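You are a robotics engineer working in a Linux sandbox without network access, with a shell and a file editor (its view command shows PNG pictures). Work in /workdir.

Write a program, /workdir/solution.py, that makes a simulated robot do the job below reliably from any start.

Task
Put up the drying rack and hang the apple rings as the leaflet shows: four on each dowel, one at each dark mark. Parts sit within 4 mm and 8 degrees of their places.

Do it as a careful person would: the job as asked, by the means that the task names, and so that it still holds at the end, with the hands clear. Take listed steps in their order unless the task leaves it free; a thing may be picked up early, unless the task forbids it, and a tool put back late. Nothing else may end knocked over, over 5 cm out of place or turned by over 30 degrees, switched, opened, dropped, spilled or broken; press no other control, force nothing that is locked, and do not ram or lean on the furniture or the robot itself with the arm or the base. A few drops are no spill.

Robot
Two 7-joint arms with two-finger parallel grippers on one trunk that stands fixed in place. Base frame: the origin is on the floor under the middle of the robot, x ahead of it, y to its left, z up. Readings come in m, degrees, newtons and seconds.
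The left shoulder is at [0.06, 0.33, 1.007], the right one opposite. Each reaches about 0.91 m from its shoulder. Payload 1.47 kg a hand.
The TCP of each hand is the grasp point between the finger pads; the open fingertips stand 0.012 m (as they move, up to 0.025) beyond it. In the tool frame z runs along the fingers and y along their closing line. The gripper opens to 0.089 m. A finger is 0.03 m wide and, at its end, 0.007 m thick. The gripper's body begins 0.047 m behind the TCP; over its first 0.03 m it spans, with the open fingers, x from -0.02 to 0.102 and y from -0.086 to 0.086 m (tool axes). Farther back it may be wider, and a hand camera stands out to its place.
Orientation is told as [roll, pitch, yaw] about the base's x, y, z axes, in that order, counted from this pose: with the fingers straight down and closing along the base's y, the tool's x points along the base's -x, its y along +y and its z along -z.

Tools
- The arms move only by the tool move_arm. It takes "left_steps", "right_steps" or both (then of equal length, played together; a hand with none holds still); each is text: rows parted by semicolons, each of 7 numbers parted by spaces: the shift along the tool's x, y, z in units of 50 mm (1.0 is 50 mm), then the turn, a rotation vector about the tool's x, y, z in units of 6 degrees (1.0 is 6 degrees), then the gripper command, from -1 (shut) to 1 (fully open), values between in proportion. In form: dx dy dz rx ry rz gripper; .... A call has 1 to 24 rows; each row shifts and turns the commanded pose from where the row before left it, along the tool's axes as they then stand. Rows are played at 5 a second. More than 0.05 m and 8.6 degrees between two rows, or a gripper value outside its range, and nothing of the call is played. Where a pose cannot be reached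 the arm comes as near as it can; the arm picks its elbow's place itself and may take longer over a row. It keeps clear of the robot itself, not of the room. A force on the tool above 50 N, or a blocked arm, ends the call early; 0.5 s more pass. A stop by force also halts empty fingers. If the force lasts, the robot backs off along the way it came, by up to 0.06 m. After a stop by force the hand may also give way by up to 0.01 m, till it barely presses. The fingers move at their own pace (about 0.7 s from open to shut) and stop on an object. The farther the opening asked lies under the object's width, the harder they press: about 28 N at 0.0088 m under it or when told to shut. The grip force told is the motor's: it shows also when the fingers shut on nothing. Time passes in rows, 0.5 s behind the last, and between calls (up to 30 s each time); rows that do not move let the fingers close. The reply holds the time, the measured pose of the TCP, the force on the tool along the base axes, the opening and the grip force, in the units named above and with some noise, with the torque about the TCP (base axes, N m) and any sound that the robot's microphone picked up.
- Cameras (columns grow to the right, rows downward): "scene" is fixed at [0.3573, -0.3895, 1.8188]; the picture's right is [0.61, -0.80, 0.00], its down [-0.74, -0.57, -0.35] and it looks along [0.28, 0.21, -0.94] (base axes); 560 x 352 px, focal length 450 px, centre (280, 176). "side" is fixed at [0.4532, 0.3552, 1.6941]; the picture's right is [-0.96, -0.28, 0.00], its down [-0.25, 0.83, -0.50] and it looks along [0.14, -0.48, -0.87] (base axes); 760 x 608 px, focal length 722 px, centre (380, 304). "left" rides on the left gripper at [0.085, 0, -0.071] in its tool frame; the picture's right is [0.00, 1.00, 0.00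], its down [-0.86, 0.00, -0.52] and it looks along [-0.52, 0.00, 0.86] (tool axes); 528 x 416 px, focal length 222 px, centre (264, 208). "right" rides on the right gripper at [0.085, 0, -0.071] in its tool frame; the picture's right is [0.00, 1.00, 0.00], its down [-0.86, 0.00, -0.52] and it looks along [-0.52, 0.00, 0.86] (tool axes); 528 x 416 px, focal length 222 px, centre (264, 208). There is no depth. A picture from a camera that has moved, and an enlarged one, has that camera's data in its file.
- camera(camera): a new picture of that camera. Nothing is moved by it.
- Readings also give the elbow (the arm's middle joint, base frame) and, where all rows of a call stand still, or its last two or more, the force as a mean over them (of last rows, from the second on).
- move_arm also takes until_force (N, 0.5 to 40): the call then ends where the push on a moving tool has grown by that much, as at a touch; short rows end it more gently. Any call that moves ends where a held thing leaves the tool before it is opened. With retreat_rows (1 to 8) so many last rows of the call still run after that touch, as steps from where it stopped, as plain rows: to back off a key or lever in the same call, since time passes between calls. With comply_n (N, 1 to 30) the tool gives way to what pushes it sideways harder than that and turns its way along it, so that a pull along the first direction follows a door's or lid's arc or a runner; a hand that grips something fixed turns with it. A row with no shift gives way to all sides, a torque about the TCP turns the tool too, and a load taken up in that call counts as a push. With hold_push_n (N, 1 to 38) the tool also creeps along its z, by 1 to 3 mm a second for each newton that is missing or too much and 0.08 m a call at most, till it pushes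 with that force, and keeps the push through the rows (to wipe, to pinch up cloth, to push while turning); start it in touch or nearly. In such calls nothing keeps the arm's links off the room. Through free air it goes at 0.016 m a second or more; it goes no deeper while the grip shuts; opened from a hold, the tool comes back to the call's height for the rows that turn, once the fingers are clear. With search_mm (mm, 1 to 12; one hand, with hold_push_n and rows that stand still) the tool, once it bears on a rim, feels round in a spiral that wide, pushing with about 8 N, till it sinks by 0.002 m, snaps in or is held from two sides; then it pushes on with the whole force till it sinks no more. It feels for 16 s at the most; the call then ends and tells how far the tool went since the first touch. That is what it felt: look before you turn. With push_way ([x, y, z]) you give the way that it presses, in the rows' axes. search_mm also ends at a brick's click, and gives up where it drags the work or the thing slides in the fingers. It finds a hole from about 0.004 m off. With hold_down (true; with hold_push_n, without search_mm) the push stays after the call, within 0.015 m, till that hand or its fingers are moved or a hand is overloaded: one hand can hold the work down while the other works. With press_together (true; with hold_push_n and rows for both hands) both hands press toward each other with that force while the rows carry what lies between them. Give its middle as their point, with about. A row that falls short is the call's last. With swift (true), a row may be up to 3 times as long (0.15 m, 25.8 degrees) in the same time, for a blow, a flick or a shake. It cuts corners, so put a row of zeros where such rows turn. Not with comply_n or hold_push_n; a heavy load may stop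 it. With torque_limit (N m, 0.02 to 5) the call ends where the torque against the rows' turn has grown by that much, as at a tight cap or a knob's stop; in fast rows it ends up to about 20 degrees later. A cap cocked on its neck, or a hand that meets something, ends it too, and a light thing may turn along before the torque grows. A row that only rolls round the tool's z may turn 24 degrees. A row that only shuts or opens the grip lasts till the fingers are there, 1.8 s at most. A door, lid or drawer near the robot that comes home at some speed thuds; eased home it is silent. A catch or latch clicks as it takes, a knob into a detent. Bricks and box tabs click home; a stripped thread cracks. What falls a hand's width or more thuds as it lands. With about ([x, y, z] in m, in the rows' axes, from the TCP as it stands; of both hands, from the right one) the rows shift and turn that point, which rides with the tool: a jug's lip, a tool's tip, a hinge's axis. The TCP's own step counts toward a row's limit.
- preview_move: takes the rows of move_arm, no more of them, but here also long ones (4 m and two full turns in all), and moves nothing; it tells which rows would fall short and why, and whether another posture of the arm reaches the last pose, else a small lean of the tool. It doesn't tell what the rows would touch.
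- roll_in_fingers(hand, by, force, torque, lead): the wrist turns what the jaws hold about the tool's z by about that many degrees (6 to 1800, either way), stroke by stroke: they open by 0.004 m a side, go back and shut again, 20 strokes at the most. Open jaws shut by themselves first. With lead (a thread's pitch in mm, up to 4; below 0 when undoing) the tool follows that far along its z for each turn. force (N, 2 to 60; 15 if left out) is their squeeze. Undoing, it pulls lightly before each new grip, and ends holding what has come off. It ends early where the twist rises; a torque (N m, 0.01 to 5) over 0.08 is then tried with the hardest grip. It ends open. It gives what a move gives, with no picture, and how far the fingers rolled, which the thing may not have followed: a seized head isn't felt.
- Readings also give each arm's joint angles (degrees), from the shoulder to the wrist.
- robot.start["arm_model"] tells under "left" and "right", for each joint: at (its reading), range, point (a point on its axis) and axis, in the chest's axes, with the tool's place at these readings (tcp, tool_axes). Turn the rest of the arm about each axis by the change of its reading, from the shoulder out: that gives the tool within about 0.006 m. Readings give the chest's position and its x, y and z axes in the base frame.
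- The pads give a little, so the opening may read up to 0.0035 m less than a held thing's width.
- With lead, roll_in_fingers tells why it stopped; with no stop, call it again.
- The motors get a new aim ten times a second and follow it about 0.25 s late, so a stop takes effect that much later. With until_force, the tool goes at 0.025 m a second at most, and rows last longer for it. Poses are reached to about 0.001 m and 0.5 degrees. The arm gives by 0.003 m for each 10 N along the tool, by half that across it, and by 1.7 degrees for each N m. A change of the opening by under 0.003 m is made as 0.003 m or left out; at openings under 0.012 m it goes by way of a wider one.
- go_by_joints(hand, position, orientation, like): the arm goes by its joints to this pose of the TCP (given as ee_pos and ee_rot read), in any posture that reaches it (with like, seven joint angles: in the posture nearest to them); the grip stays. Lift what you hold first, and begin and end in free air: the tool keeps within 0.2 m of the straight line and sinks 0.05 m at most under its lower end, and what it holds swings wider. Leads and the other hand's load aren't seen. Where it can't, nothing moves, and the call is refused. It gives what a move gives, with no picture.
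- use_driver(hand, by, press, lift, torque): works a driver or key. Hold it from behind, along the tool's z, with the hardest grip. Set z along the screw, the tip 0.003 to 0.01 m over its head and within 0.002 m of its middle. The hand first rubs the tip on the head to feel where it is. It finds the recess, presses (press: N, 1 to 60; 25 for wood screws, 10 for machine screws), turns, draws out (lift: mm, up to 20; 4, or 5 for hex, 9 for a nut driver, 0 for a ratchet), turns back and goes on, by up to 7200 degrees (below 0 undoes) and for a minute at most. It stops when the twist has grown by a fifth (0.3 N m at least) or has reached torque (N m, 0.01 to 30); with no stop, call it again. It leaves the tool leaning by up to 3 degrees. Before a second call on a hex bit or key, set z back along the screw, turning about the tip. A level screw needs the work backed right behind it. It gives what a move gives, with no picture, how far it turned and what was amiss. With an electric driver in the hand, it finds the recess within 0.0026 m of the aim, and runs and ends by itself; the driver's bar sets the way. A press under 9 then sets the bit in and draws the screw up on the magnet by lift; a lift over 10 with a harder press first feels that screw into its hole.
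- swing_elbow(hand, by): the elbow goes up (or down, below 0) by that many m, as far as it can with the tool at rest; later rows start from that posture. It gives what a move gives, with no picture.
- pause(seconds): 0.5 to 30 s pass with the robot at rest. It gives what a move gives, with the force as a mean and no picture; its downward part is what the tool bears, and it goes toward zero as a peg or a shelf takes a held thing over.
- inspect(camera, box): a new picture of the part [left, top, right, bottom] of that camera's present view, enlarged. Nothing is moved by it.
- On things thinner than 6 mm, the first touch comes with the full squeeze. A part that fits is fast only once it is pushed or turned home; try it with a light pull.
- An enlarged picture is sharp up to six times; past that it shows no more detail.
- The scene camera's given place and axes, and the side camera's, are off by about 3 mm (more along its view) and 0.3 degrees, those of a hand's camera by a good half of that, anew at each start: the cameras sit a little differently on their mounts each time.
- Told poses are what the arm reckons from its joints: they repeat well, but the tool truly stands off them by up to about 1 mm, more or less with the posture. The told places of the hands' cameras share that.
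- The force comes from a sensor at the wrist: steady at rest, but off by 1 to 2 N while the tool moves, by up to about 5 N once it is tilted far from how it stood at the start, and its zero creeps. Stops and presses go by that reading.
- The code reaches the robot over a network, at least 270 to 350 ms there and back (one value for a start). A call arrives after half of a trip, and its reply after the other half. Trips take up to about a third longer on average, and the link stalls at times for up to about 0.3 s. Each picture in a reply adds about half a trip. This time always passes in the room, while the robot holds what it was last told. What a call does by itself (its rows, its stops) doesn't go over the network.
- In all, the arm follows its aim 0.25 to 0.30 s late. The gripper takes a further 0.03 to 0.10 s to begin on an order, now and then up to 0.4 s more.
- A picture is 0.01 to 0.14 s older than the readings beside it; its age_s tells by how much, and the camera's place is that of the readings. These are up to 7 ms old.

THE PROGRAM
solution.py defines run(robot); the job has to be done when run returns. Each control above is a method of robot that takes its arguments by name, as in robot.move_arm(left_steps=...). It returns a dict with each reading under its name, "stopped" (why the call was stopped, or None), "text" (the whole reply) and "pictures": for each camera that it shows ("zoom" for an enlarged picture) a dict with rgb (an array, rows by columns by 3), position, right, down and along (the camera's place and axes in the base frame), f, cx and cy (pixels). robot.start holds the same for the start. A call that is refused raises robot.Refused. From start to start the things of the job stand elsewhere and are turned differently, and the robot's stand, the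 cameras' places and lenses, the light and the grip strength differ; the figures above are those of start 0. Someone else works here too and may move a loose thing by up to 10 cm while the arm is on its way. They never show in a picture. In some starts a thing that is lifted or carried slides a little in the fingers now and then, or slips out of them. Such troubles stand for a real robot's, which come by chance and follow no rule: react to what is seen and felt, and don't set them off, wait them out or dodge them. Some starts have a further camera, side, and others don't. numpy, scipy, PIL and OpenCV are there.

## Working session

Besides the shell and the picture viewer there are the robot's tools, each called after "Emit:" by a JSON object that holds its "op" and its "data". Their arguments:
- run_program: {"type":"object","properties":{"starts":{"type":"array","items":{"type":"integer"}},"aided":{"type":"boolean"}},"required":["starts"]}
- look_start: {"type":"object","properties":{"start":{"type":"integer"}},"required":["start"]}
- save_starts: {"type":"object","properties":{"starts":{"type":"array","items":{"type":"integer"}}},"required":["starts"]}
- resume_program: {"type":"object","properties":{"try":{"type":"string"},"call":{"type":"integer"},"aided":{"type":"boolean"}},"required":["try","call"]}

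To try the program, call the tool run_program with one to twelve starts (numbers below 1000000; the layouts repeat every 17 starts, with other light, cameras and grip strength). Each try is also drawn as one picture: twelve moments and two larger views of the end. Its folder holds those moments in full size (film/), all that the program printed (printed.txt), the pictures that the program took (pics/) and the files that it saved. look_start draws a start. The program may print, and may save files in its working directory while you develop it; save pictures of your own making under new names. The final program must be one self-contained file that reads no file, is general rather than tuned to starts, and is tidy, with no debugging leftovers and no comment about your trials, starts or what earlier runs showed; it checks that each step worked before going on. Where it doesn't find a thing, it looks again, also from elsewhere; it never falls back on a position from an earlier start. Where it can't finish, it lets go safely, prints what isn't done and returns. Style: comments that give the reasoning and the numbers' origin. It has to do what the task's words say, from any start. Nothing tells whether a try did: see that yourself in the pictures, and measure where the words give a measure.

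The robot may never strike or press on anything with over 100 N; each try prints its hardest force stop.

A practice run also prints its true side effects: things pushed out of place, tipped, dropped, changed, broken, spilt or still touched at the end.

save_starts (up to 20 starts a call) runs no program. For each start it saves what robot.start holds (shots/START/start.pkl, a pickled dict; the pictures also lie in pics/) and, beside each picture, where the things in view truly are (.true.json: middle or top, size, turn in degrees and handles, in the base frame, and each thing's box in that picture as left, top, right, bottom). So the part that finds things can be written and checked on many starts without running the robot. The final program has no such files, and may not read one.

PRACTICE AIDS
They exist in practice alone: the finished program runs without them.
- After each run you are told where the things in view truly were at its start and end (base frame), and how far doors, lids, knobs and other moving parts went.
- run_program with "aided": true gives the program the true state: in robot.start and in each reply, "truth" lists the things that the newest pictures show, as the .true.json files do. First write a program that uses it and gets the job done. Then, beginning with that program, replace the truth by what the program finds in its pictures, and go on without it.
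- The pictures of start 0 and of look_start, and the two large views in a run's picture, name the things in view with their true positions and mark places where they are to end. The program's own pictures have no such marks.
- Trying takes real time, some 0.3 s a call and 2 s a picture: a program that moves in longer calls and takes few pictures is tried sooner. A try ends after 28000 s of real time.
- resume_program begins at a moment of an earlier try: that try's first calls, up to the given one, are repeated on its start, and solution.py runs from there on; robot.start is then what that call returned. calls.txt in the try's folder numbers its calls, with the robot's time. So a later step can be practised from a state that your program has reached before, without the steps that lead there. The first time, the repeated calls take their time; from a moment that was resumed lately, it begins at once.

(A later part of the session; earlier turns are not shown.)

```bash
cd /workdir && cat src/a_base.py src/b_parts.py
```

```text
"""Put up the apple-ring drying rack: four posts, then the far and the near dowel with four rings each.

The rings cannot pass the posts, so a dowel is threaded in the air, as the leaflet draws it: one
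hand holds it by an end, the other slides the rings to the marks, and it is then laid in the forks.
Everything is found with the hand cameras, by fitting the parts' known outlines to the pictures.
Lengths are in m, angles in degrees, places in the base frame unless said otherwise.
"""
import collections
import itertools
from functools import partial

import cv2
import numpy as np
from scipy.optimize import linprog
from scipy.spatial.transform import Rotation

X, Y, Z = np.eye(3)

# Sizes of the kit, measured in enlarged pictures of the hand cameras.
TABLE = 0.75
MAT_HALF = np.array([0.0875, 0.0875, 0.003])
REST_HALF, REST_SEAT = np.array([0.036, 0.081, 0.0095]), 0.014      # the dowels' stand, and its notches' height
LEAFLET_SLOPE = 0.5                 # it leans back by 30 degrees (0.58), less a margin
BASE_HALF = np.array([0.072, 0.130, 0.010])
SOCKET_X, SOCKET_Y, SOCKET_HALF, SOCKET_DEEP = 0.038, 0.105, 0.0095, 0.015
POST_HALF = np.array([0.009, 0.009, 0.043])
SLOT_HALF, SLOT_MOUTH, SLOT_DEEP = 0.0047, 0.0067, 0.012
DOWEL_HALF, DOWEL_R, DOWEL_TAPER, DOWEL_END_R = 0.128, 0.004, 0.003, 0.0025
MARKS, MARK_HALF = (-0.063, -0.021, 0.021, 0.063), 0.002
RING_R, FLESH_R, HOLE_R, RING_HALF = 0.0288, 0.0279, 0.0099, 0.0045
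HANG = HOLE_R - DOWEL_R             # how far a ring's middle hangs under the dowel's axis
RING_GIVE = 0.004                   # asked so far under its width, the fingers hold a ring gently (about 6 N)
# A ring taken by its wall: a pad's corner dips so deep into the hole, where it spans a 13 mm chord.
WALL_DIP, WALL_WIDTH, WALL_OPENING = 0.0065, 0.0215, 0.029
ROWS = SIDES = (1, -1)              # far and near; left and right


class Trouble(Exception):
    """A step did not work; the job looks around and takes it up again."""


# ---------------------------------------------------------------- poses

def norm(v):
    return np.linalg.norm(v, axis=-1)


def unit(v):
    v = np.asarray(v, float)
    return v / norm(v)[..., None]


def turn(axis, degrees):
    """Rotation matrix about a unit axis."""
    x, y, z = axis
    K = np.array([[0, -z, y], [z, 0, -x], [-y, x, 0]])
    a = np.radians(degrees)
    return np.eye(3) + np.sin(a) * K + (1 - np.cos(a)) * K @ K


def turn_of(R):
    """Rotation vector of a matrix, in degrees."""
    return np.degrees(Rotation.from_matrix(R).as_rotvec())


def turn_by(vector):
    return Rotation.from_rotvec(np.radians(vector)).as_matrix()


def frame(z, x):
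    """Axes with the given z, and x as near to the given one as can be."""
    z = unit(z)
    x = unit(x - z * (x @ z))
    return np.column_stack([x, np.cross(z, x), z])


def pointing(axis, way):
    return axis if axis @ way >= 0 else -axis


def heading_of(v):
    return np.degrees(np.arctan2(v[1], v[0]))


def angle_between(a, b):
    return np.degrees(np.arccos(np.clip(unit(a) @ unit(b), -1, 1)))


def leaning(heading, tilt):
    """Tool axes with the fingers tilted from straight down toward a heading, the camera on top."""
    return turn(Z, heading) @ turn(Y, -tilt) @ np.diag([1.0, -1.0, -1.0])


class Pose:
    """A place p and axes R (as columns)."""

    def __init__(self, p, R=np.eye(3)):
        self.p, self.R = np.array(p, float), R

    def __mul__(self, other):
        return Pose(self.at(other.p), self.R @ other.R)

    def at(self, local):
        return self.p + np.asarray(local) @ self.R.T

    def local(self, points):
        return (points - self.p) @ self.R

    def inverse(self):
        return Pose(-self.p @ self.R, self.R.T)

    def shifted(self, by):
        return Pose(self.p + by, self.R)

    def turned(self, R, about):
        return Pose(about + R @ (self.p - about), R @ self.R)

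    def squared(self, way):
        """Turned on the spot until that axis which is nearest to a direction lies along it."""
        axis = pointing(self.R[:, np.abs(way @ self.R).argmax()], way)
        return self.turned(turn(unit(np.cross(axis, way) + 1e-12), angle_between(axis, way)), self.p)

    def toward(self, other, share):
        return Pose(self.p + share * (other.p - self.p), self.R @ turn_by(share * turn_of(self.R.T @ other.R)))

    def gap_to(self, other):
        """Distance and angle to another pose."""
        return norm(other.p - self.p), norm(turn_of(self.R.T @ other.R))

    def is_near(self, other, distance, angle):
        return bool(np.all(np.less(self.gap_to(other), (distance, angle))))


def placing(local, R, place):
    """The pose with axes R whose point `local` lies at `place`."""
    return Pose(place - R @ np.asarray(local), R)


# ---------------------------------------------------------------- shapes

class Block:
    """A box, or a disc about its z, for clearances and for what hides what."""

    def __init__(self, pose, half, disc=False):
        self.pose, self.half, self.disc = pose, np.array(half, float), disc

    def moved(self, pose):
        return Block(pose * self.pose, self.half, self.disc)

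    def distance(self, points):
        q = np.abs(self.pose.local(points))
        if self.disc:
            q = np.stack([norm(q[..., :2]), q[..., 2]], -1) - self.half[1:]
        else:
            q = q - self.half
        return norm(np.maximum(q, 0)) + np.minimum(q.max(-1), 0)

    def hides(self, eye, points, margin):
        start = self.pose.local(eye)
        way = self.pose.local(points) - start
        way[np.abs(way) < 1e-9] = 1e-9
        a, b = (-self.half - margin - start) / way, (self.half + margin - start) / way
        enter, leave = np.minimum(a, b).max(1), np.maximum(a, b).min(1)
        hit = (enter < leave) & (enter < 1) & (leave > 0)
        if self.disc:
            ends = [start[:2] + t[:, None] * way[:, :2] for t in (enter, (enter + leave) / 2, leave)]
            hit &= norm(np.array(ends)).min(0) < self.half[0] + margin
        return hit

    def skin(self, spacing):
        """Points spread over the surface."""
        if self.disc:
            rim = circle(self.half[0], 0, 32)[0]
            return self.pose.at(np.vstack([rim + self.half[2] * Z, rim - self.half[2] * Z]))
        ticks = [np.linspace(-1, 1, int(np.ceil(2 * h / spacing)) + 1) for h in self.half]
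        grid = np.stack(np.meshgrid(*ticks), -1).reshape(-1, 3)
        return self.pose.at(grid[np.abs(grid).max(1) == 1] * self.half)


def span(x, y, z):
    """The block between the given bounds."""
    bounds = np.array([x, y, z], float)
    return Block(Pose(bounds.mean(1)), np.abs(bounds[:, 1] - bounds[:, 0]) / 2)


def line(a, b, spacing):
    """Points along a straight edge, clear of its corners, with its direction at each."""
    a, b = np.array(a, float), np.array(b, float)
    count = max(1, int(round(norm(b - a) / spacing)))
    return a + np.outer((np.arange(count) + 0.5) / count, b - a), np.tile(unit(b - a), (count, 1))


def circle(radius, z, count):
    a = 2 * np.pi * np.arange(count) / count
    out = np.column_stack([np.cos(a), np.sin(a), 0 * a])
    return radius * out + z * Z, np.cross(Z, out)


def joined(edges):
    return np.vstack([e[0] for e in edges]), np.vstack([e[1] for e in edges])


def only(edge, keep):
    return edge[0][keep], edge[1][keep]


def square(centre, hx, hy, spacing):
    corners = [centre + [sx * hx, sy * hy, 0] for sx, sy in ((1, 1), (-1, 1), (-1, -1), (1, -1))]
    return [line(corners[i - 1], corners[i], spacing) for i in range(4)]


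def resting(part, floors, yaws, tilts=(0,)):
    """Poses over the origin in which a part, tilted about its x, touches a floor so high over the table."""
    for floor, tilt in itertools.product(floors, tilts):
        for yaw in yaws if tilt else yaws[:part.flat_yaws]:
            R = turn(Z, yaw) @ turn(X, tilt)
            yield Pose((TABLE + floor + np.abs(R[2]) @ part.half) * Z, R)


class Part:
    """A thing on the table. `edges(eye)` gives the edges seen from there, all in its own frame.

    To be found, it tells its stuff, the ways it may lie when laid out and after a fall (both as
    arguments of `resting`), how far a fit may move it from such a guess (see `fit`), and the share
    of its outline that shows from afar; the last two also for its place in the rack. To be taken,
    it tells its width, and the opening with which the fingers come.
    """
    disc = False
    flat_yaws = None                # how many of the yaws look different while it is not tilted
    fallen = [], []
    likeness = 0.36                 # a part has 0.43 or more, other things of its tint under 0.35
    shown = 0.42
    blur = 0.0005                   # how far a true edge may lie from the model's

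    def __init__(self, pose):
        self.pose = pose
        self.carried = False

    def block(self):
        return Block(self.pose, self.half, self.disc)

    def twins(self):
        """The poses in which it fills much the same space."""
        return [self.pose]

    def edges(self, eye):
        hx, hy, hz = self.half
        found = square(hz * Z, hx, hy, 0.005)
        for edge, out, reach in zip(square(-hz * Z, hx, hy, 0.01), (X, Y, -X, -Y), (hx, hy, hx, hy)):
            if eye @ out > reach:
                found.append(edge)
        return joined(found)


class Mat(Part):
    half, stuff, count = MAT_HALF, 'mat', 2
    laid_out = [0], range(0, 90, 4)
    play = [0.006, 0.006, 0, 0, 0, 3]


class Base(Part):
    """x points away from the robot, y to the left along the dowels."""
    half, stuff, count = BASE_HALF, 'dark wood', 1
    laid_out = [0], range(-45, 45, 3)
    blur = 0.0009                   # its edges are rounded
    play = [0.006, 0.006, 0, 0, 0, 3]

    def edges(self, eye):
        found = [super().edges(eye)]
        for sx, sy in itertools.product((-1, 1), repeat=2):
            found += square(np.array([sx * SOCKET_X, sy * SOCKET_Y, self.half[2]]), SOCKET_HALF, SOCKET_HALF, 0.003)
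        return joined(found)

    def seat(self, row, side):
        """Where a post belongs; row is 1 for far and -1 for near, side is 1 for left."""
        return self.pose * Pose([row * SOCKET_X, side * SOCKET_Y, self.half[2] - SOCKET_DEEP + POST_HALF[2]])

    def bed(self, row):
        """Where a dowel belongs."""
        height = self.half[2] - SOCKET_DEEP + 2 * POST_HALF[2] - SLOT_DEEP + DOWEL_R
        return self.pose * Pose([row * SOCKET_X, 0, height])


class Post(Part):
    """z points to the fork, y along its slot."""
    half, stuff, count = POST_HALF, 'light wood', 4
    width, opening = 2 * POST_HALF[0], 0.028
    flat_yaws = 1
    laid_out = [0], [0]
    fallen = [0.003, 0.02], range(0, 360, 10), (0, 90, 77, 60)
    shown = 0.35                    # its faces all have one colour
    play_in_rack, shown_in_rack = [0.001, 0.001, 0.001, 1, 1, 2], 0.45

    @property
    def upright(self):
        return self.pose.R[2, 2] > 0.99

    @property
    def play(self):
        return [0.004, 0.004, 0.002, 0, 0, 8] if self.upright else [0.004, 0.004, 0.004, 6, 6, 6]

    def twins(self):
        turns = itertools.product([0], range(0, 180, 15)) if self.upright else itertools.product((0, 180), (0, 90))
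        return [self.pose * Pose(np.zeros(3), turn(X, flip) @ turn(Z, roll)) for flip, roll in turns]

    def stances(self, held):
        """Its axes when put down from a grip, in groups from the best to the worst: standing with
        the slot as in the rack, standing across, lying on the face that the hand leaves free."""
        up = pointing(np.cross(Y, held.R[:, 2]), -Z) @ held.R
        can_stand = held.R[2, 2] < -0.1             # else the hand would be in the table
        return [[turn(Z, heading) for heading in (0, 180, -30, 30, 150, -150) if can_stand],
                [turn(Z, heading) for heading in (90, -90, 60, -60, 120, -120) if can_stand],
                [turn(Z, heading) @ frame(up, Z).T for heading in (0, 180, -15, 15, 165, -165)]]

    def edges(self, eye):
        h, _, top = self.half
        floor, flare, foot = top - SLOT_DEEP, top - 0.004, -top + 0.0015       # the foot is chamfered
        facing = {(axis, s): s * eye[axis] > h for axis in (0, 1) for s in (-1, 1)}
        found = []
        for sx, sy in itertools.product((-1, 1), repeat=2):
            if facing[0, sx] or facing[1, sy]:
                found.append(line([sx * h, sy * h, foot], [sx * h, sy * h, top], 0.004))
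            if eye[2] > top or facing[1, sy]:
                found.append(line([sx * SLOT_HALF, sy * h, flare], [sx * SLOT_MOUTH, sy * h, top], 0.002))
            if facing[1, sy] or eye[2] > top:
                found.append(line([sx * SLOT_HALF, sy * h, floor], [sx * SLOT_HALF, sy * h, flare], 0.003))
        for s in (-1, 1):
            if eye[2] > top or facing[0, s]:
                found.append(line([s * h, -h, top], [s * h, h, top], 0.002))
            if eye[2] > top and s * eye[0] > SLOT_HALF:
                found.append(line([s * SLOT_HALF, -h, flare], [s * SLOT_HALF, h, flare], 0.002))
            if facing[1, s] or eye[2] > top:
                found.append(line([-SLOT_HALF, s * h, floor], [SLOT_HALF, s * h, floor], 0.002))
            if facing[0, s] or eye[2] < top:
                found.append(line([s * h, -h, foot], [s * h, h, foot], 0.002))
            if facing[1, s] or eye[2] < top:
                found.append(line([-h, s * h, foot], [h, s * h, foot], 0.002))
        found = joined(found)
        solid = [span((-h, h), (-h, h), (foot, floor))]
        solid += [span((s * SLOT_MOUTH, s * h), (-h, h), (floor, top)) for s in (-1, 1)]
        return only(found, ~np.any([b.hides(eye, found[0], -0.0002) for b in solid], 0))


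class Slot(Post):
    """Only the edges of a post's slot: they alone tell its ends, and its faces, apart."""

    def edges(self, eye):
        found = super().edges(eye)
        return only(found, (np.abs(found[0][:, 0]) < SLOT_MOUTH) & (found[0][:, 2] > 0))


class Dowel(Part):
    """y runs along it."""
    half, stuff, count = np.array([DOWEL_R, DOWEL_HALF, DOWEL_R]), 'light wood', 2
    width, opening = 2 * DOWEL_R, 0.018
    laid_out = [REST_SEAT], range(-45, 45, 2)
    fallen = [0.003, 0.02], range(-90, 90, 3), (0, 5, -5, 14, -14)
    play = [0.004, 0.006, 0.004, 2, 0, 2]
    play_in_rack = [0.001, 0.004, 0.0003, 0, 0, 0.5]
    shown_in_rack = 0.35            # rings and shadows leave 0.43 of it; the empty forks score 0.13

    def hanging(self, toward_left, askew=0):
        """The pose of a ring that hangs so far from the middle."""
        along = pointing(self.pose.R[:, 1], Y)
        return Pose(self.pose.p + toward_left * along - HANG * Z, turn(Z, askew) @ frame(along, Z))

    def station_of(self, place):
        return pointing(self.pose.R[:, 1], Y) @ (place - self.pose.p)

    def edges(self, eye):
        front = unit(eye * [1, 0, 1])
        across = np.cross(Y, front)
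        end = DOWEL_HALF - DOWEL_TAPER
        found = [line(s * DOWEL_R * across - end * Y, s * DOWEL_R * across + end * Y, 0.004) for s in (-1, 1)]
        for y, a in itertools.product(np.add.outer(MARKS, (-MARK_HALF, MARK_HALF)).ravel(), (-0.7, -0.25, 0.25, 0.7)):
            out = np.cos(a) * front + np.sin(a) * across
            found.append(([y * Y + DOWEL_R * out], [np.cross(Y, out)]))
        for s, a in itertools.product((-1, 1), (-0.5, -0.17, 0.17, 0.5)):
            # The outline of an end is its near rim, or its far rim where the end face is seen.
            out = (-1 if s * eye[1] > DOWEL_HALF else 1) * np.cos(a) * front + np.sin(a) * across
            found.append(([s * DOWEL_HALF * Y + DOWEL_END_R * out], [np.cross(Y, out)]))
        return joined(found)


class Tip(Part):
    """A dowel's end face and the chamfer round it, seen end-on; z points out of the dowel."""

    def edges(self, eye):
        return joined([circle(DOWEL_END_R, 0, 24), circle(DOWEL_R, -DOWEL_TAPER, 12)])


class Ring(Part):
    """z is its axis."""
    half, stuff, count = np.array([RING_R, RING_R, RING_HALF]), 'apple', 8
    width, opening = 2 * RING_R, 2 * RING_R + 0.012
    disc, flat_yaws = True, 1
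    laid_out = [0.004], [0]
    fallen = [0.003, 0.02], range(0, 360, 30), (0, 22, 45, 70, 90)
    likeness = 0.29                 # on its rim, its faces take the ground's tint; only the peel counts
    shown = 0.55
    play = [0.004, 0.004, 0.004, 8, 8, 0]
    play_in_rack, shown_in_rack = [0.0005, 0.001, 0.004, 8, 1.5, 0], 0.65

    def twins(self):
        if abs(self.pose.R[2, 2]) > 0.5:
            return [self.pose]
        return [Pose(self.pose.p - lower * Z, turn(Z, yaw) @ self.pose.squared(Z).R)
                for lower in (0, 0.007, 0.014) for yaw in (0, -12, 12)] + [self.pose]

    def stances(self, held):
        """Its axes when put down from a grip: flat, with the hand above it."""
        return [[turn(Z, heading) @ turn(X, 180 * (held.R[2, 2] > 0)) for heading in range(0, 360, 30)], [], []]

    def edges(self, eye):
        near = RING_HALF * np.sign(eye[2])
        found = []
        for z in (near, -near):
            rim = circle(RING_R, z, 60)
            peel_seen = np.sum(unit(eye - rim[0]) * unit(rim[0] * [1, 1, 0]), 1) > 0.1
            if z == near and abs(eye[2]) > 0.1 * norm(eye):
                found += [only(rim, ~peel_seen), circle(FLESH_R, z, 60), circle(HOLE_R, z, 30)]
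            else:
                found.append(only(rim, peel_seen))
        return joined(found)


def fingertip(gap):
    """How far the tips stand beyond the TCP: 12 mm when open, and they swing on 55 mm links."""
    return np.sqrt(0.055 ** 2 - (gap / 2 - 0.0089) ** 2) - 0.030


class Fingertips(Part):
    """The two tips as the hand's own camera sees them, in tool axes."""

    def __init__(self, pose, gap):
        super().__init__(pose)
        self.gap = gap

    def edges(self, eye):
        tip, g = fingertip(self.gap), self.gap / 2
        found = []
        for s in (-1, 1):
            found += [line([0.015, s * (g + 0.0074), tip - 0.003], [0.015, s * (g + 0.0074), tip - 0.013], 0.001),
                      line([0.0141, s * (g + 0.002), tip - 0.0009], [0.0141, s * (g + 0.0065), tip - 0.0009], 0.0005)]
        return joined(found)


def hand_blocks(gap):
    """The gripper in tool axes, from the stated sizes and from pictures of it."""
    tip, g = fingertip(gap), gap / 2
    blocks = []
    for s in (-1, 1):
        blocks += [span((-0.015, 0.015), (s * g, s * (g + 0.007)), (tip - 0.039, tip)),
                   span((-0.008, 0.008), (s * g, s * (g + 0.012)), (tip - 0.055, tip - 0.005)),
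                   span((-0.014, 0.014), (s * g, s * (g + 0.024)), (tip - 0.060, tip - 0.036)),
                   span((-0.014, 0.014), (0, s * (0.052 + 0.38 * gap)), (-0.075, -0.038))]
    return blocks + [span((-0.025, 0.025), (-0.05, 0.05), (-0.11, -0.047)),      # body
                     span((-0.04, 0.04), (-0.05, 0.05), (-0.25, -0.11)),         # wrist
                     span((-0.058, 0), (-0.019, 0.019), (-0.125, -0.082)),       # connector
                     Block(Pose([0.091, 0, -0.081], turn(Y, -31)), [0.014] * 3),  # camera
                     span((0.03, 0.1), (-0.008, 0.008), (-0.16, -0.09))]         # its rod
```

```bash
cd /workdir && cat src/c_fit.py src/d_find.py src/e_world.py
```

```text
# ---------------------------------------------------------------- pictures and outline fits

def told_camera(raw):
    return Pose(raw['position'], frame(raw['along'], np.array(raw['right'])))


class Picture:
    """A picture with its camera, and the blocks that were in the way when it was taken."""

    def __init__(self, raw, camera, hands=()):
        self.rgb = cv2.GaussianBlur(raw['rgb'].astype(np.float32), (0, 0), 0.8)
        self.eye, self.axes = camera.p, camera.R.T
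        self.f = raw['f']
        self.centre = np.array([raw['cx'], raw['cy']]) - 0.5
        self.size = np.array(self.rgb.shape[1::-1])
        self.hands = [b for b in hands if b.distance(self.eye) > 0.005]       # without the camera itself
        self.slopes = [cv2.Sobel(self.rgb, cv2.CV_32F, *d, scale=1 / 8) for d in ((1, 0), (0, 1))]

    def depth(self, points):
        return (points - self.eye) @ self.axes[2]

    def pixel(self, points):
        d = (points - self.eye) @ self.axes.T
        return self.centre + self.f * d[..., :2] / np.maximum(d[..., 2:], 1e-4)

    def shows(self, points, border=2):
        uv = self.pixel(points)
        return np.all((uv > border) & (uv < self.size - 1 - border), -1)

    def sample(self, image, uv):
        uv = uv.astype(np.float32)
        return cv2.remap(image, uv[..., 0], uv[..., 1], cv2.INTER_LINEAR, borderMode=cv2.BORDER_REPLICATE)

    def outline(self, part, pose, others):
        """The part's visible edge points, and the normals of those edges in the picture."""
        points, ways = part.edges(pose.local(self.eye))
        points, ways = pose.at(points), ways @ pose.R.T
        along = self.pixel(points + 1e-4 * ways) - self.pixel(points)
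        # An edge that points nearly at the camera is short in the picture: thin its points out.
        extent = norm(along) * np.maximum(self.depth(points), 1e-4) / (1e-4 * self.f)
        keep = self.shows(points) & (np.diff(np.floor(np.cumsum(np.minimum(2.5 * extent, 1))), prepend=0) > 0)
        for block in [*self.hands, *others]:
            keep &= ~block.hides(self.eye, points, 0.0005)
        return points[keep], unit(along[keep] @ [[0, 1], [-1, 0]])

    def edges_across(self, uv, normals, reach):
        """Offsets (pixels) and strengths (0 to 1) of the picture's edges along each normal."""
        steps = np.arange(-reach - 1, reach + 2)
        where = uv[:, None] + steps[:, None] * normals[:, None]
        gx, gy = (self.sample(s, where) for s in self.slopes)
        nx, ny = normals.T[:, :, None, None]
        # Contrast relative to the brightness, so that a part in the hand's shadow counts the same.
        level = norm(self.sample(self.rgb, where)).mean(1, keepdims=True) + 50
        across = norm(gx * nx + gy * ny) / level
        lengthwise = norm(gy * nx - gx * ny) / level
        a, b, c = across[:, :-2], across[:, 1:-1], across[:, 2:]
        offsets = steps[1:-1] + np.clip(0.5 * (a - c) / np.minimum(a - 2 * b + c, -1e-9), -0.5, 0.5)
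        clean = np.maximum(b - lengthwise[:, 1:-1], 0) ** 2
        return offsets, np.where((b > a) & (b >= c), clean / (clean + 0.025 ** 2), 0)


def fit(part, pictures, play, reach, others=(), start=None):
    """Move a part until its outline lies on the pictures' edges.

    `play` is how far it may be from its present pose: three lengths and three angles in its own
    axes, 0 where it cannot move. Edges are sought within `reach`. Each outline point is drawn to
    the edges near it, and "near" shrinks step by step, so clutter and shadows drop out.
    Returns the pose, the share of the outline that found an edge, and the number of points seen.
    """
    play = np.r_[play[:3], np.radians(play[3:])]
    pose = start or part.pose
    support = count = 0
    for radius in (reach, reach / 2, reach / 4):
        rows = []
        for picture in pictures:
            points, normals = picture.outline(part, pose, others)
            if not len(points):
                continue
            uv, scale = picture.pixel(points), picture.depth(points) / picture.f
            # How far each point moves along its normal, in m, as the part shifts and turns.
            ray = (uv - picture.centre) / picture.f
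            pull = np.column_stack([normals, -np.sum(normals * ray, 1)]) @ picture.axes @ pose.R
            slope = np.hstack([pull, np.cross(pose.local(points), pull)])
            window = int(np.clip(1.5 * radius / scale.min(), 3, 40))
            offsets, strengths = picture.edges_across(uv, normals, window)
            rows.append((slope * play, offsets * scale[:, None], strengths, scale[:, None]))
        count = sum(len(r[0]) for r in rows)
        if count < 8:
            return pose, 0, count
        drift = part.pose.inverse() * pose
        drift = np.r_[drift.p, np.radians(turn_of(drift.R))] / np.maximum(play, 1e-9) * (play > 0)
        step = np.zeros(6)
        for blur in radius * 0.7 ** np.arange(1, 7):
            A, b, support = np.eye(6), -drift, 0
            for slope, offsets, strengths, scale in rows:
                miss = offsets - (slope @ step)[:, None]
                near = strengths * np.exp(-0.5 * (miss / np.maximum(blur, 0.8 * scale)) ** 2)
                # Neighbouring points share their errors: all of them together count as about 30
                # readings that are each good to 0.3 mm or half a pixel.
                weight = near / (near.sum(1, keepdims=True) + 0.15) * min(1, 30 / count)
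                weight /= 0.0003 ** 2 + (0.5 * scale) ** 2
                A = A + (slope.T * weight.sum(1)) @ slope
                b = b + slope.T @ (weight * offsets).sum(1)
                support += (strengths * (np.abs(miss) < np.maximum(part.blur, scale))).max(1).sum() / count
            step = np.linalg.solve(A, b)
        step *= play
        pose = pose * Pose(step[:3], turn_by(np.degrees(step[3:])))
    return pose, support, count


def best_fit(part, pictures, play, reach, others, starts):
    """The best of the fits from several first guesses."""
    return max((fit(part, pictures, play, reach, others, s) for s in starts), key=lambda found: found[1])


# ---------------------------------------------------------------- finding things from scratch

# Tints as (log R/G, log G/B), counted from the table's: neither shade nor a colour cast changes them.
TINTS = {'table': [(0, 0), (0.06, -0.04)], 'mat': [(-0.13, -0.25)], 'grey': [(0.2, -0.14)],
         'apple': [(0.26, 0), (0.6, 0.05), (0.9, 0.1)], 'light wood': [(0.33, 0.13), (0.35, 0.21)], 'dark wood': [(0.48, 0.27)]}
TABLE_TINT = (-0.19, 0.145)                 # counted from white
WHITE_PATCH = np.s_[-14:-2, 200:330]        # where a hand camera sees its own gripper's white body

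# The plan of the table: cells of 2 mm, over all that the arms reach.
CELL, GRID_FROM, GRID_CELLS = 0.002, np.array([0.4, -0.8]), np.array([330, 750])


def stuffs(picture):
    """For each stuff, how much each pixel looks like it (0 to 1)."""
    tint = -np.diff(np.log(picture.rgb + 4))
    table = np.median(tint[WHITE_PATCH], (0, 1)) + np.float32(TABLE_TINT)
    for radius in (0.1, 0.06, 0.04):
        near = norm(tint - table) < radius
        table = tint[near].mean(0) if near.any() else table
    like = {name: np.exp(-0.5 * (np.min([norm(tint - table - t) for t in tints], 0) / 0.06) ** 2) + 1e-30
            for name, tints in TINTS.items()}
    total = sum(like.values())
    return {name: (value / total).astype(np.float32) for name, value in like.items()}


def unhidden(picture, blocks, margin):
    """1 for the pixels that lie so many pixels or more beside all the blocks."""
    mask = np.ones(picture.rgb.shape[:2], np.float32)
    for block in blocks:
        points = block.skin(0.02)
        uv = picture.pixel(points[picture.depth(points) > 0.005])
        if len(uv) > 2:
            cv2.fillConvexPoly(mask, cv2.convexHull(uv.astype(np.int32)), 0)
    return cv2.erode(mask, np.ones((2 * margin + 1,) * 2))


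class Survey:
    """Pictures from several places, laid over one another in the plan.

    A point inside a part has the part's tint in all of them; a point beside or above it does not.
    What the known blocks of a stuff cover does not count, lest they be found a second time.
    """

    def __init__(self, pictures, known):
        self.pictures = pictures
        self.masks = [unhidden(p, p.hands, 4) for p in pictures]
        self.stuffs = [{name: like * unhidden(p, known[name], 2) for name, like in stuffs(p).items()} for p in pictures]
        for like in self.stuffs if known[Base.stuff] else ():
            like[Post.stuff] += like[Base.stuff]        # beside the base, that is light wood in the shade
        self.layers = {}

    def views(self, stuff, z):
        """Each picture's plan of a stuff at a height, and which cells of it that picture shows."""
        for picture, mask, like in zip(self.pictures, self.masks, self.stuffs):
            lens = np.array([[picture.f, 0, picture.centre[0]], [0, picture.f, picture.centre[1]], [0, 0, 1]])
            to_pixel = lens @ picture.axes @ np.column_stack([CELL * Y, CELL * X, np.r_[GRID_FROM, z] - picture.eye])
            plan = cv2.warpPerspective(np.dstack([like[stuff] * mask, mask]), to_pixel, GRID_CELLS[::-1],
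                                       flags=cv2.INTER_LINEAR | cv2.WARP_INVERSE_MAP)
            yield plan[..., 0], plan[..., 1]

    def layer(self, stuff, z):
        """The share of the pictures that show the stuff, for each cell at a height."""
        key = stuff, round(z / CELL)
        if key not in self.layers:
            like, seen = np.sum(list(self.views(stuff, key[1] * CELL)), 0)
            self.layers[key] = like / (seen + 0.2)
        return self.layers[key]

    def bare(self):
        """The cells in which some picture shows the table or a mat."""
        bare = np.max([a[0] + b[0] for a, b in zip(self.views('table', TABLE), self.views('mat', TABLE))], 0) > 0.6
        return cv2.morphologyEx(bare.astype(np.uint8), cv2.MORPH_OPEN, np.ones((5, 5)))

    def likeness(self, part):
        """For each cell: how much more of the part's stuff is inside it than round it, were it there."""
        size = np.abs(part.pose.R) @ part.half
        ticks = [CELL * np.arange(-n, n + 1) for n in (size[:2] / CELL).astype(int) + 5]
        cells = np.stack(np.meshgrid(*ticks, 0, indexing='ij'), -1)[:, :, 0]
        heights = part.pose.p[2] - np.arange(0.001 - size[2], size[2], 2 * part.half.min())
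        out = np.array([part.block().distance(cells + z * Z) for z in heights])
        inside, halo = out < 0, (out > 0.002) & (out < 0.008)
        kernels = (inside / max(1, inside.sum()) - halo / halo.sum()).astype(np.float32)
        return sum(cv2.filter2D(self.layer(part.stuff, z), -1, k, borderType=cv2.BORDER_CONSTANT)
                   for z, k in zip(heights, kernels))

    def guesses(self, kind, ways, allowed):
        """The likely poses for a kind of part, the likeliest first."""
        ways = list(resting(kind, *ways))
        best, which = np.zeros(GRID_CELLS, np.float32), np.zeros(GRID_CELLS, int)
        for i, way in enumerate(ways):
            likeness = self.likeness(kind(way)) * allowed
            which[likeness > best] = i
            best = np.maximum(best, likeness)
        peaks = np.argwhere((best > kind.likeness) & (best == cv2.dilate(best, np.ones((9, 9)))))
        for cell in sorted(peaks, key=lambda cell: -best[tuple(cell)])[:20]:
            yield ways[which[tuple(cell)]].shifted(np.r_[GRID_FROM + CELL * cell, 0])
# ---------------------------------------------------------------- what is where

class World:
    """The things on the table. How far the job has come is read from where they are."""
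    KINDS = (Base, Post, Dowel, Ring, Mat)          # those that hide others first

    def __init__(self):
        self.things = []
        self.rest = []                              # the block of the dowels' stand, once it is known
        self.middle = np.array([0.7, 0, TABLE])     # of the work: straight ahead until the base is seen
        self.belied = []                            # places of finds that turned out doubtful
        self.bare = np.zeros(GRID_CELLS, np.uint8)
        self.table = None                           # the cells that belong to the table's top
        self.tall = None                            # each cell's distance to walls, leaflets and the like

    def all(self, kind):
        return [t for t in self.things if type(t) is kind]

    def parts(self):
        return [t for t in self.things if type(t) is not Mat]

    def others(self, part):
        return [p.block() for p in self.parts() if p is not part]

    def forget(self, *parts):
        self.things = [t for t in self.things if t not in parts]

    def doubt(self, *parts):
        self.belied += [part.pose.p for part in parts]
        self.forget(*parts)

    def missing(self):
        return [kind for kind in self.KINDS if len(self.all(kind)) < kind.count]

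    def is_complete(self):
        return self.missing() in ([], [Mat])

    @property
    def base(self):
        return next(iter(self.all(Base)), None)

    # -- the rack

    def post_in(self, row, side):
        seat = self.base.seat(row, side)
        return next((p for p in self.all(Post) if norm(p.pose.p - seat.p) < SOCKET_DEEP / 2
                     and abs(p.pose.R[:, 1] @ seat.R[:, 1]) > 0.9), None)

    def dowel_in(self, row):
        bed = self.base.bed(row)
        return next((d for d in self.all(Dowel) if abs(d.pose.R[:, 1] @ bed.R[:, 1]) > 0.998
                     and np.all(np.abs(bed.local(d.pose.p)) < [0.006, 0.032, 0.006])), None)

    def rings_on(self, dowel, toward=1):
        """The rings round a dowel, in their order toward a side."""
        rings = [r for r in self.all(Ring) if dowel.block().distance(r.pose.p) < HOLE_R
                 and abs(r.pose.R[:, 2] @ dowel.pose.R[:, 1]) > 0.6]
        return sorted(rings, key=lambda r: toward * dowel.station_of(r.pose.p))

    def placed(self):
        rings = [ring for dowel in self.all(Dowel) for ring in self.rings_on(dowel)]
        if not self.base:
            return rings
        return rings + [self.post_in(row, side) for row in ROWS for side in SIDES] + [self.dowel_in(row) for row in ROWS]

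    def loose(self, kind):
        placed = self.placed()
        return [p for p in self.all(kind) if not p.carried and p not in placed]

    def is_full(self, row):
        dowel = self.base and self.dowel_in(row)
        return bool(dowel) and len(self.rings_on(dowel)) == len(MARKS)

    def faults(self):
        if not self.base:
            yield 'the base was not found'
            return
        for row, name in zip(ROWS, ('far', 'near')):
            yield from (f'a {name} post is missing' for side in SIDES if not self.post_in(row, side))
            if not self.is_full(row):
                yield f'the {name} dowel ' + ('lacks rings' if self.dowel_in(row) else 'is not in its forks')

    # -- measuring

    def in_sight(self, part, pictures, points=15):
        return sum(len(p.outline(part, part.pose, self.others(part))[0]) for p in pictures) >= points

    def measure(self, part, pictures, play, reach=0.004, needed=0.6, starts=()):
        """Refine a part's pose from pictures; False if they do not show it there."""
        pose, support, _ = best_fit(part, pictures, play, reach, self.others(part), [part.pose, *starts])
        if support >= needed:
            part.pose = pose
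        return support >= needed

    def seek(self, part, pictures, guesses, play, reach=0.004, needed=0.6):
        """The same for a part that may be at any of some poses."""
        others = self.others(part)
        pose, support, _ = max((fit(type(part)(g), pictures, play, reach, others) for g in guesses), key=lambda f: f[1])
        if support >= needed:
            part.pose = pose
        return support >= needed

    def measure_base(self, pictures, play, slide, needed=0.6):
        """The same for the base, with all that stands on it; True also where it is out of sight.
        Half of its edges still fit when it has slid along them, so after a poor fit such slides are tried."""
        base = self.base
        riders = {p: base.pose.inverse() * p.pose for p in self.placed() if p and not p.carried}
        if self.in_sight(base, pictures) and not self.measure(base, pictures, play, needed=0.72):
            slid = [base.pose * Pose(by * way) for way in (X, -X, Y, -Y) for by in np.arange(0.006, slide, 0.006)]
            if not self.seek(base, pictures, [base.pose, *slid], play, needed=needed):
                return False
        for rider, place in riders.items():
            rider.pose = base.pose * place
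        return True

    def ground(self, part):
        """A part lies on something, which tells its height and tilt better than the pictures do:
        its underside takes the lowest plane that clears all beneath it. Where that hangs on the
        last 2 mm of an edge, the pictures decide."""
        level = part.pose.squared(Z)
        thick = np.abs(level.R[2]) @ part.half
        outline = (Block(level, part.half, part.disc).skin(0.01) - level.p) * [1, 1, 0]
        under = np.vstack([share * outline for share in (1, 0.8, 0.6, 0.4)])
        lower = [t for t in self.all(Base) + self.all(Ring) if t.pose.p[2] < level.p[2] - thick / 2]
        on_stand = type(part) is Dowel and -0.004 < level.p[2] - thick - TABLE - REST_SEAT < 0.008
        rests = []
        for margin in (-0.002, 0.002):
            heights = np.full(len(under), TABLE + REST_SEAT * on_stand)
            for floor in self.all(Mat) + lower:
                over = floor.block().distance(under + np.r_[level.p[:2], floor.pose.p[2]]) < margin
                heights[over] = np.maximum(heights[over], floor.pose.p[2] + floor.half[2])
            a, b, height = linprog(Z, -(under + Z), -heights, bounds=(None, None)).x
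            rests.append(Pose(np.r_[level.p[:2], height + thick], level.squared(unit([-a, -b, 1])).R))
        best = min(rests, key=lambda pose: pose.gap_to(part.pose)[1])
        if best.is_near(part.pose, 0.007 if best.p[2] < part.pose.p[2] else 0.015, 9):     # it cannot be sunk in
            part.pose = best

    # -- finding

    def distance_to_tall(self, points):
        if self.tall is None:
            return np.ones(len(points))
        # The leaflet behind the rack leans back, so higher up there is more room than the plan shows.
        behind = np.maximum(points[:, 0] - self.middle[0], 0) * (np.abs(points[:, 1] - self.middle[1]) < 0.33)
        plan = points[:, :2] - np.outer(np.minimum(LEAFLET_SLOPE * (points[:, 2] - TABLE), behind), X[:2])
        cells = np.clip(np.rint((plan - GRID_FROM) / CELL).astype(int), 0, GRID_CELLS - 1)
        return self.tall[cells[:, 0], cells[:, 1]]

    def map_table(self, survey):
        """What hides more of the table than the kit can (0.25 m square) counts as tall. A wall
        beside the table is taken to go on toward the robot."""
        self.bare |= survey.bare()
        widths = self.bare.sum(1)
        front = np.argmax(widths > widths.max() / 2)
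        self.bare[:front] = 0
        self.table = cv2.morphologyEx(np.pad(self.bare, 125), cv2.MORPH_CLOSE, np.ones((125, 125)))[125:-125, 125:-125]
        free = self.table.copy()
        free[:front + 10] = self.table[front:front + 20].max(0)
        self.tall = cv2.distanceTransform(free, cv2.DIST_L2, 5) * CELL

    def drop_moved(self, pictures):
        """Forget what is no longer where it was. Only near pictures can tell that."""
        if self.base and not self.measure_base(pictures, Base.play, 0.1, Base.shown):
            self.forget(self.base)
        for thing in [t for kind in self.KINDS[1:] for t in self.loose(kind)]:
            near = [p for p in pictures if norm(p.eye - thing.pose.p) < 0.43]
            if self.in_sight(thing, near, 40):
                pose, support, _ = fit(thing, near, thing.play, 0.005, self.others(thing))
                if support < 0.8 * thing.shown or norm(pose.p - thing.pose.p) > 0.008:
                    self.forget(thing)

    def survey_of(self, pictures):
        known = collections.defaultdict(list, {Dowel.stuff: list(self.rest)})
        for part in self.parts():
            known[part.stuff].append(part.block())
        return Survey(pictures, known)

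    def search(self, pictures, kinds=KINDS, fallen=False):
        """Search the pictures for those of some kinds that are missing."""
        survey = self.survey_of(pictures)
        self.map_table(survey)
        for kind in [k for k in kinds if k in self.missing()]:
            for guess in survey.guesses(kind, kind.fallen if fallen else kind.laid_out, self.table):
                # Where a find was belied, more is asked the next time.
                needed = kind.shown + 0.12 * min(2, sum(norm(guess.p - place) < 0.008 for place in self.belied))
                self.add(kind, pictures, kind(guess).twins(), kind(guess).play, needed)
        for part in self.loose(Post) + self.loose(Dowel) + self.loose(Ring):
            self.ground(part)
        self.place_rest()
        if self.base:
            self.middle = self.base.pose.p

    def search_rack(self, picture):
        """What is in the rack has much the tint of the base, so each place there is tried instead."""
        def add(kind, guesses):
            return self.add(kind, [picture], guesses, kind.play_in_rack, kind.shown_in_rack)
        for row in ROWS:
            for side in SIDES:
                add(Post, [self.base.seat(row, side)])
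            add(Dowel, [self.base.bed(row) * Pose(y * Y) for y in np.arange(-0.03, 0.031, 0.006)])
        for dowel in set(self.all(Dowel)) - set(self.loose(Dowel)):
            while add(Ring, [dowel.hanging(y, askew) for y in np.arange(-0.12, 0.121, 0.005) for askew in (0, -15, 15)]):
                pass

    def add(self, kind, pictures, guesses, play, needed):
        """Take a missing thing into the list; False if the pictures show it at none of some poses."""
        if kind not in self.missing():
            return False
        fits = [fit(kind(g), pictures, play, 0.005, self.others(None)) for g in guesses if self.is_vacant(kind(g))]
        for pose, support, count in sorted(fits, key=lambda found: -found[1]):
            if support >= needed and count >= 25 and self.is_vacant(kind(pose)):
                self.things.append(kind(pose))
                return True
        return False

    def is_vacant(self, thing):
        """Whether nothing known is where a thing would be; a dowel may pass through a ring."""
        points = Block(thing.pose, thing.half / 2).skin(0.01)
        return not any(np.mean(t.block().distance(points) < 0) > 0.3 for t in self.things
                       if {type(t), type(thing)} != {Ring, Dowel} and (type(t) is Mat) == (type(thing) is Mat))

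    def place_rest(self):
        """The stand lies midway under its two dowels, 44 mm apart; under one, on either side."""
        on_it = [d.pose for d in self.loose(Dowel) if abs(d.pose.p[2] - DOWEL_R - TABLE - REST_SEAT) < 0.001]
        if on_it and not all(self.rest and self.rest[0].distance(p.p) < 0 for p in on_it):
            middle = np.mean([p.p for p in on_it], 0) * [1, 1, 0] + (TABLE + REST_HALF[2]) * Z
            self.rest = [Block(Pose(middle, on_it[0].R), REST_HALF + 0.022 * X * (len(on_it) == 1))]
```

```bash
cd /workdir && sed -n 1,300p src/f_hand.py
```

```text
# ---------------------------------------------------------------- arms and hands

class Arm:
    """The kinematics of one arm. The controller takes the least joint motion that follows the
    tool, and so does `solve`, so a move can be tried out here before it is made."""
    ELBOW_UP = np.array([[0, 10, 0, 120, 0, bend, 0.0] for bend in (25, -35)])     # wrist bent either way

    def __init__(self, start, name):
        model = start['arm_model'][name]
        chest = Pose(start['chest position'], np.array(start['chest axes']).T)
        self.at = np.array(model['at'])
        self.axes = unit(np.array(model['axis']) @ chest.R.T)
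        self.points = chest.at(model['point'])
        x, _, z = np.array(model['tool_axes'])
        self.tool = chest * Pose(model['tcp'], frame(z, x))
        self.low, self.high = np.array(model['range']).T + [[8], [-8]]
        self.low[3] = 27            # the elbow is stretched at 23

    def forward(self, q):
        """The tool's pose, and each joint's place and axis."""
        link, points, axes = Pose(np.zeros(3)), [], []
        for axis, point, angle in zip(self.axes, self.points, q - self.at):
            points.append(link.at(point))
            axes.append(link.R @ axis)
            R = turn(axis, angle)
            link = link * Pose(point - R @ point, R)
        return link * self.tool, np.array(points), np.array(axes)

    def strain(self, q):
        """How far each joint is into the margin at its ends."""
        return np.maximum(0, np.maximum(self.low - q, q - self.high))

    @staticmethod
    def twist(q):
        """How far the rolling joints are turned (they end at 175); a nearly stretched elbow counts alike."""
        return max(np.abs(q[::2]).max(), 200 - 1.5 * q[3])

    @staticmethod
    def is_tame(joints):
        """Whether the elbow stays up along a track. Where joints race, the arm passes near a
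        singular posture, and which way the controller leaves that cannot be foretold."""
        elbow = np.abs(np.array(joints)[:, 2])
        return elbow.max() < max(30, elbow[0] + 5) and np.abs(np.diff(joints, axis=0)).max() < 18

    def solve(self, pose, q, upright=0):
        """Joints near q for a pose, or None; the first `upright` steps also turn the elbow up."""
        low, high = np.minimum(self.low, q - 0.5), np.maximum(self.high, q + 0.5)     # it may start in the margin
        for i in range(40):
            tool, points, axes = self.forward(q)
            # 0.3 m weighs turns against shifts.
            miss = np.r_[pose.p - tool.p, 0.3 * np.radians(turn_of(pose.R @ tool.R.T))]
            settling = i < upright
            if norm(miss) < 3e-4 and not settling:
                return q
            J = np.vstack([np.cross(axes, tool.p - points).T, 0.3 * axes.T])
            inverse = J.T @ np.linalg.inv(J @ J.T + (1e-5 + 0.1 * miss @ miss) * np.eye(6))
            step = np.degrees(inverse @ miss)
            if settling:
                wish = -q * [0, 0, 0.5, 0, 0.1, 0, 0]
                step += wish - inverse @ J @ wish
            q = np.clip(q + step * min(1, 20 / np.abs(step).max()), low, high)
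        return None

    def upright_postures(self, pose):
        """The elbow-up postures for a pose: the wrist can be bent either way."""
        def settled(seeds):
            found = (self.solve(pose, seed, 25) for seed in seeds)
            # Near a singular posture the search may stray, and end with the elbow to one side.
            return next((q for q in found if q is not None and abs(q[2]) < 45), None)
        first = settled(self.ELBOW_UP)
        if first is None:
            return []
        flipped = first * [1, 1, 1, 1, 1, -1, 1]
        flipped[[4, 6]] -= 180 * np.sign(flipped[[4, 6]])
        second = settled([np.clip(flipped, self.low, self.high)])
        return [first] if second is None or np.abs(second - first).max() < 15 else [first, second]


# One way to do a thing: the hand passes through the stops. `onward()` gives the poses that it must
# be able to reach afterwards, or None if there are none that would do.
Option = collections.namedtuple('Option', 'cost stops part onward', defaults=(None, tuple))


def path_through(stops, length, angle):
    """Poses along the straight lines from stop to stop (the first left out), at most so far apart."""
    poses = []
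    for a, b in zip(stops, stops[1:]):
        distance, turned = a.gap_to(b)
        count = int(max(1, np.ceil(distance / length), np.ceil(turned / angle)))
        poses += [a.toward(b, (i + 1) / count) for i in range(count)]
    return poses


class Hand:
    WIDEST = 0.0888
    CRUISE = 0.875                              # the hung rings reach up to 0.858
    DOWNWARD = 31                               # the tool's tilt at which the camera looks straight down

    def __init__(self, robot, world, name, readings):
        self.robot, self.world, self.name, self.readings = robot, world, name, readings
        self.side = 1 if name == 'left' else -1
        self.arm = Arm(robot.start, name)
        self.other = None
        self.asked = self.WIDEST
        self.came_with = self.WIDEST            # the opening before the last grip
        self.load = {}                          # part -> its pose in tool axes; the gripped one first
        self.mount = self.pose.inverse() * told_camera(robot.start['pictures'][name])
        self.skins = {}
        self.tried = []                         # where the options ended that it has set out for

    # -- readings

    def read(self, key):
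        return self.readings[f'{self.name}_{key}']

    @property
    def pose(self):
        told = Rotation.from_euler('xyz', self.read('ee_rot'), degrees=True).as_matrix()
        return Pose(self.read('ee_pos'), told @ np.diag([-1.0, 1.0, -1.0]))

    @property
    def joints(self):
        return np.array(self.read('joint angles'))

    @property
    def gap(self):
        return self.read('finger_gap')

    @property
    def held(self):
        return next(iter(self.load), None)

    @property
    def girth(self):
        """The links are up to 75 mm thick from their axes. The empty hand plans with 10 mm to spare,
        so that its plan still holds when a part sits a little otherwise than foreseen."""
        return 0.075 if self.load else 0.085

    def note(self, reply):
        self.readings.update(reply)
        for hand in (self, self.other):
            for part, grip in hand.load.items():
                part.pose = hand.pose * grip
        return reply

    def carry(self, part):
        """From now on the part rides with the tool as it lies at present, and so do the rings on it."""
        for rider in [part, *(self.world.rings_on(part) if type(part) is Dowel else ())]:
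            self.load[rider], rider.carried = self.pose.inverse() * rider.pose, True

    def unload(self, *parts):
        for part in parts or list(self.load):
            self.load.pop(part, None)
            part.carried = False

    def holds_something(self):
        """Fingers that stopped short of what was asked, and press, have something between them."""
        return self.gap > self.asked + (0.004 if self.asked == 0 else 0.0003) and self.read('grasp_force') > 0.5

    def blocks(self):
        return [b.moved(self.pose) for b in hand_blocks(self.gap)]

    # -- pictures

    def picture(self, raw, reply):
        self.note(reply)
        joints = self.other.arm.forward(self.other.joints)[1]
        links = [Block(Pose((a + b) / 2, frame(b - a, X + 0.01)), [0.06, 0.06, norm(b - a) / 2 + 0.04])
                 for a, b in ((joints[3], joints[4]), (joints[4], joints[6]))]
        return Picture(raw, self.pose * self.mount, self.blocks() + self.other.blocks() + links)

    def look(self, points=None):
        """A picture; with points, one enlarged as far as it still shows them all."""
        if points is None:
            reply = self.robot.camera(camera=self.name)
            return self.picture(reply['pictures'][self.name], reply)
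        lens = self.robot.start['pictures'][self.name]
        size = np.array(lens['rgb'].shape[1::-1])
        seen = (self.pose * self.mount).local(points)
        uv = np.clip([lens['cx'], lens['cy']] + lens['f'] * seen[:, :2] / np.maximum(seen[:, 2:], 0.01), 0, size)
        half = size * np.clip(((np.ptp(uv, axis=0) + 30) / size).max(), 0.2, 1) / 2
        middle = np.clip((uv.min(0) + uv.max(0)) / 2, half, size - half)
        reply = self.robot.inspect(camera=self.name, box=[int(round(v)) for v in (*(middle - half), *(middle + half))])
        return self.picture(reply['pictures']['zoom'], reply)

    def look_at(self, *parts):
        return self.look(np.vstack([p.block().skin(0.05) for p in parts]))

    def regrip(self, pose):
        """The held part turns out to lie at a pose; what rides on it goes along."""
        change = pose * self.held.pose.inverse()
        for part in self.load:
            part.pose = change * part.pose
            self.load[part] = self.pose.inverse() * part.pose

    def measure_grip(self, pictures, play, reach=0.004, starts=()):
        """See how the held part sits. Between the pads it can only slide, and swing about the closing line."""
        world, part, tool = self.world, self.held, self.pose
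        before = part.pose
        if not world.measure(part, pictures, play, reach, starts=starts):
            pads, slides = tool.at(fingertip(self.gap) * Z), (0, -0.004, 0.004, -0.008, 0.008)
            slid = [before.turned(turn(tool.R[:, 1], a), pads).shifted(tool.R @ [x, 0, z])
                    for a, x, z in itertools.product(range(-15, 16, 3), slides, slides)]
            # Of the best among so many guesses more is asked, but a dowel in a shadow has no more to show.
            if not world.seek(part, pictures, slid, play, reach, needed=0.55 if type(part) is Dowel else 0.7):
                return False
        found, part.pose = part.pose, before
        self.regrip(found)
        return True

    def calibrate(self):
        """Find how the camera really sits on its mount, from where it sees the fingertips. They
        stay put in the picture as the hand moves, which tells their edges from those behind them."""
        self.open(0.058)
        here, slopes = self.pose, []
        for by in (0.025, -0.015, 0):
            self.move(here.shifted([by, by, 0]))
            picture = self.look(self.pose.at([[0.015, s * 0.036, 0.02] for s in (-1, 1)]))
            slopes.append(picture.slopes)
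        picture.slopes, picture.hands = np.median(slopes, 0), []
        tips = Fingertips(self.pose, self.gap)
        starts = [tips.pose.shifted(np.array([a, 0, b]) @ picture.axes)
                  for a in (-0.003, -0.0015, 0, 0.0015, 0.003) for b in (-0.003, 0, 0.003)]
        pose, support, _ = best_fit(tips, [picture], [0.003, 0.003, 0.003, 0, 0, 0], 0.003, (), starts)
        if support > 0.8:
            self.mount = self.mount.shifted(-tips.pose.local(pose.p))
        return support > 0.8

    # -- planning

    def skin(self, gap, load):
        key = round(gap, 3)
        if key not in self.skins:
            self.skins[key] = np.vstack([b.skin(0.005 if b.pose.p[2] > -0.03 else 0.012) for b in hand_blocks(key)])
        return np.vstack([self.skins[key], *(Block(grip, p.half, p.disc).skin(0.008) for p, grip in load.items())])

    def room(self, poses, gap=None, target=None, load=None):
        """For each pose, how far hand and load stay from things (30 mm at most), and above table and mats."""
        load = self.load if load is None else load
        skin = self.skin(self.gap if gap is None else gap, load)
        world = self.world
        things = [p.block() for p in world.parts() if p not in load and p is not target]
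        things += world.rest + self.other.blocks()
        mats = [Block(m.pose, MAT_HALF + [0.003, 0.003, 0]) for m in world.all(Mat)]     # their edges are known to 2 mm
        rooms, heights = [], []
        for pose in poses:
            points = pose.at(skin)
            low, high = points.min(0) - 0.03, points.max(0) + 0.03

            def nearest(blocks):
                for block in blocks:
                    size = np.abs(block.pose.R) @ block.half
                    if np.all(block.pose.p + size > low) and np.all(block.pose.p - size < high):
                        yield block.distance(points).min()
            rooms.append(min([0.03, world.distance_to_tall(points).min(), *nearest(things)]))
            heights.append(min([points[:, 2].min() - TABLE, *nearest(mats)]))
        return np.array(rooms), np.array(heights)

    def arm_room(self, q):
        """How far the axes of elbow, forearm and wrist stay from walls, table and high parts. A part
        only ever meets the wrist's housing, which is 25 mm thinner than the links. The forearm
        keeps 40 mm more from a wall: beside the robot, out of sight, a door frame may stand out."""
        _, joints, axes = self.arm.forward(q)
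        forearm = pointing(axes[4], joints[3] - joints[4])
        points = np.array([joints[6], joints[4], joints[4] + 0.15 * forearm, joints[4] + 0.3 * forearm, joints[3]])
        high = [p for p in self.world.parts() if p.pose.p[2] > TABLE + 0.03 and p not in self.load]
        near = [p.block().distance(joints[4]) + 0.025 for p in high if norm(p.pose.p - joints[4]) < 0.2]
        return min([*self.world.distance_to_tall(points) - [0, 0, 0.04, 0.04, 0.04], points[:, 2].min() - TABLE, *near])

    def follow(self, stops, q, steered=True):
        """Poses and joints along straight moves from stop to stop, or None if the arm cannot make
        them: either steered with the elbow up, or as the controller would by itself."""
        needed, allowed = min(self.girth, self.arm_room(q) - 0.002), self.arm.strain(q) + 1
        track = [(stops[0], q)]
        for pose in path_through(stops, 0.04, 6):
            q = self.arm.solve(pose, q, 2 if steered else 0)
            if q is None or self.arm_room(q) < needed or np.any(self.arm.strain(q) > allowed):
                return None
            track.append((pose, q))
        return track

    def postures(self, *stops):
        """Elbow-up joints for the first pose from which the arm can go on through the others,
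        each with the worst twist on the way; the least twisted first."""
        tracks = [self.follow(stops, q) for q in self.arm.upright_postures(stops[0]) if self.arm_room(q) > self.girth]
        return sorted(((max(self.arm.twist(q) for _, q in t), t[0][1]) for t in tracks if t), key=lambda found: found[0])

    def is_free(self, poses, needed):
        for start in range(3):      # every third pose first, so that a blocked way is soon dropped
            rooms, heights = self.room(poses[start::3])
            if np.any(rooms < needed) or np.any(heights < 0.003):
                return False
        return True

    def way_up(self, pose, more):
        """Stops from a pose to where hand and load pass over the finished rack, and that much more.
        Where the arm is stretched, the way leans toward its shoulder."""
        lowest = pose.at(self.skin(self.gap, self.load))[:, 2].min()
        rise = max(0, self.CRUISE - lowest) + more
        outward = (pose.p - self.arm.points[1]) * [1, 1, 0]
```

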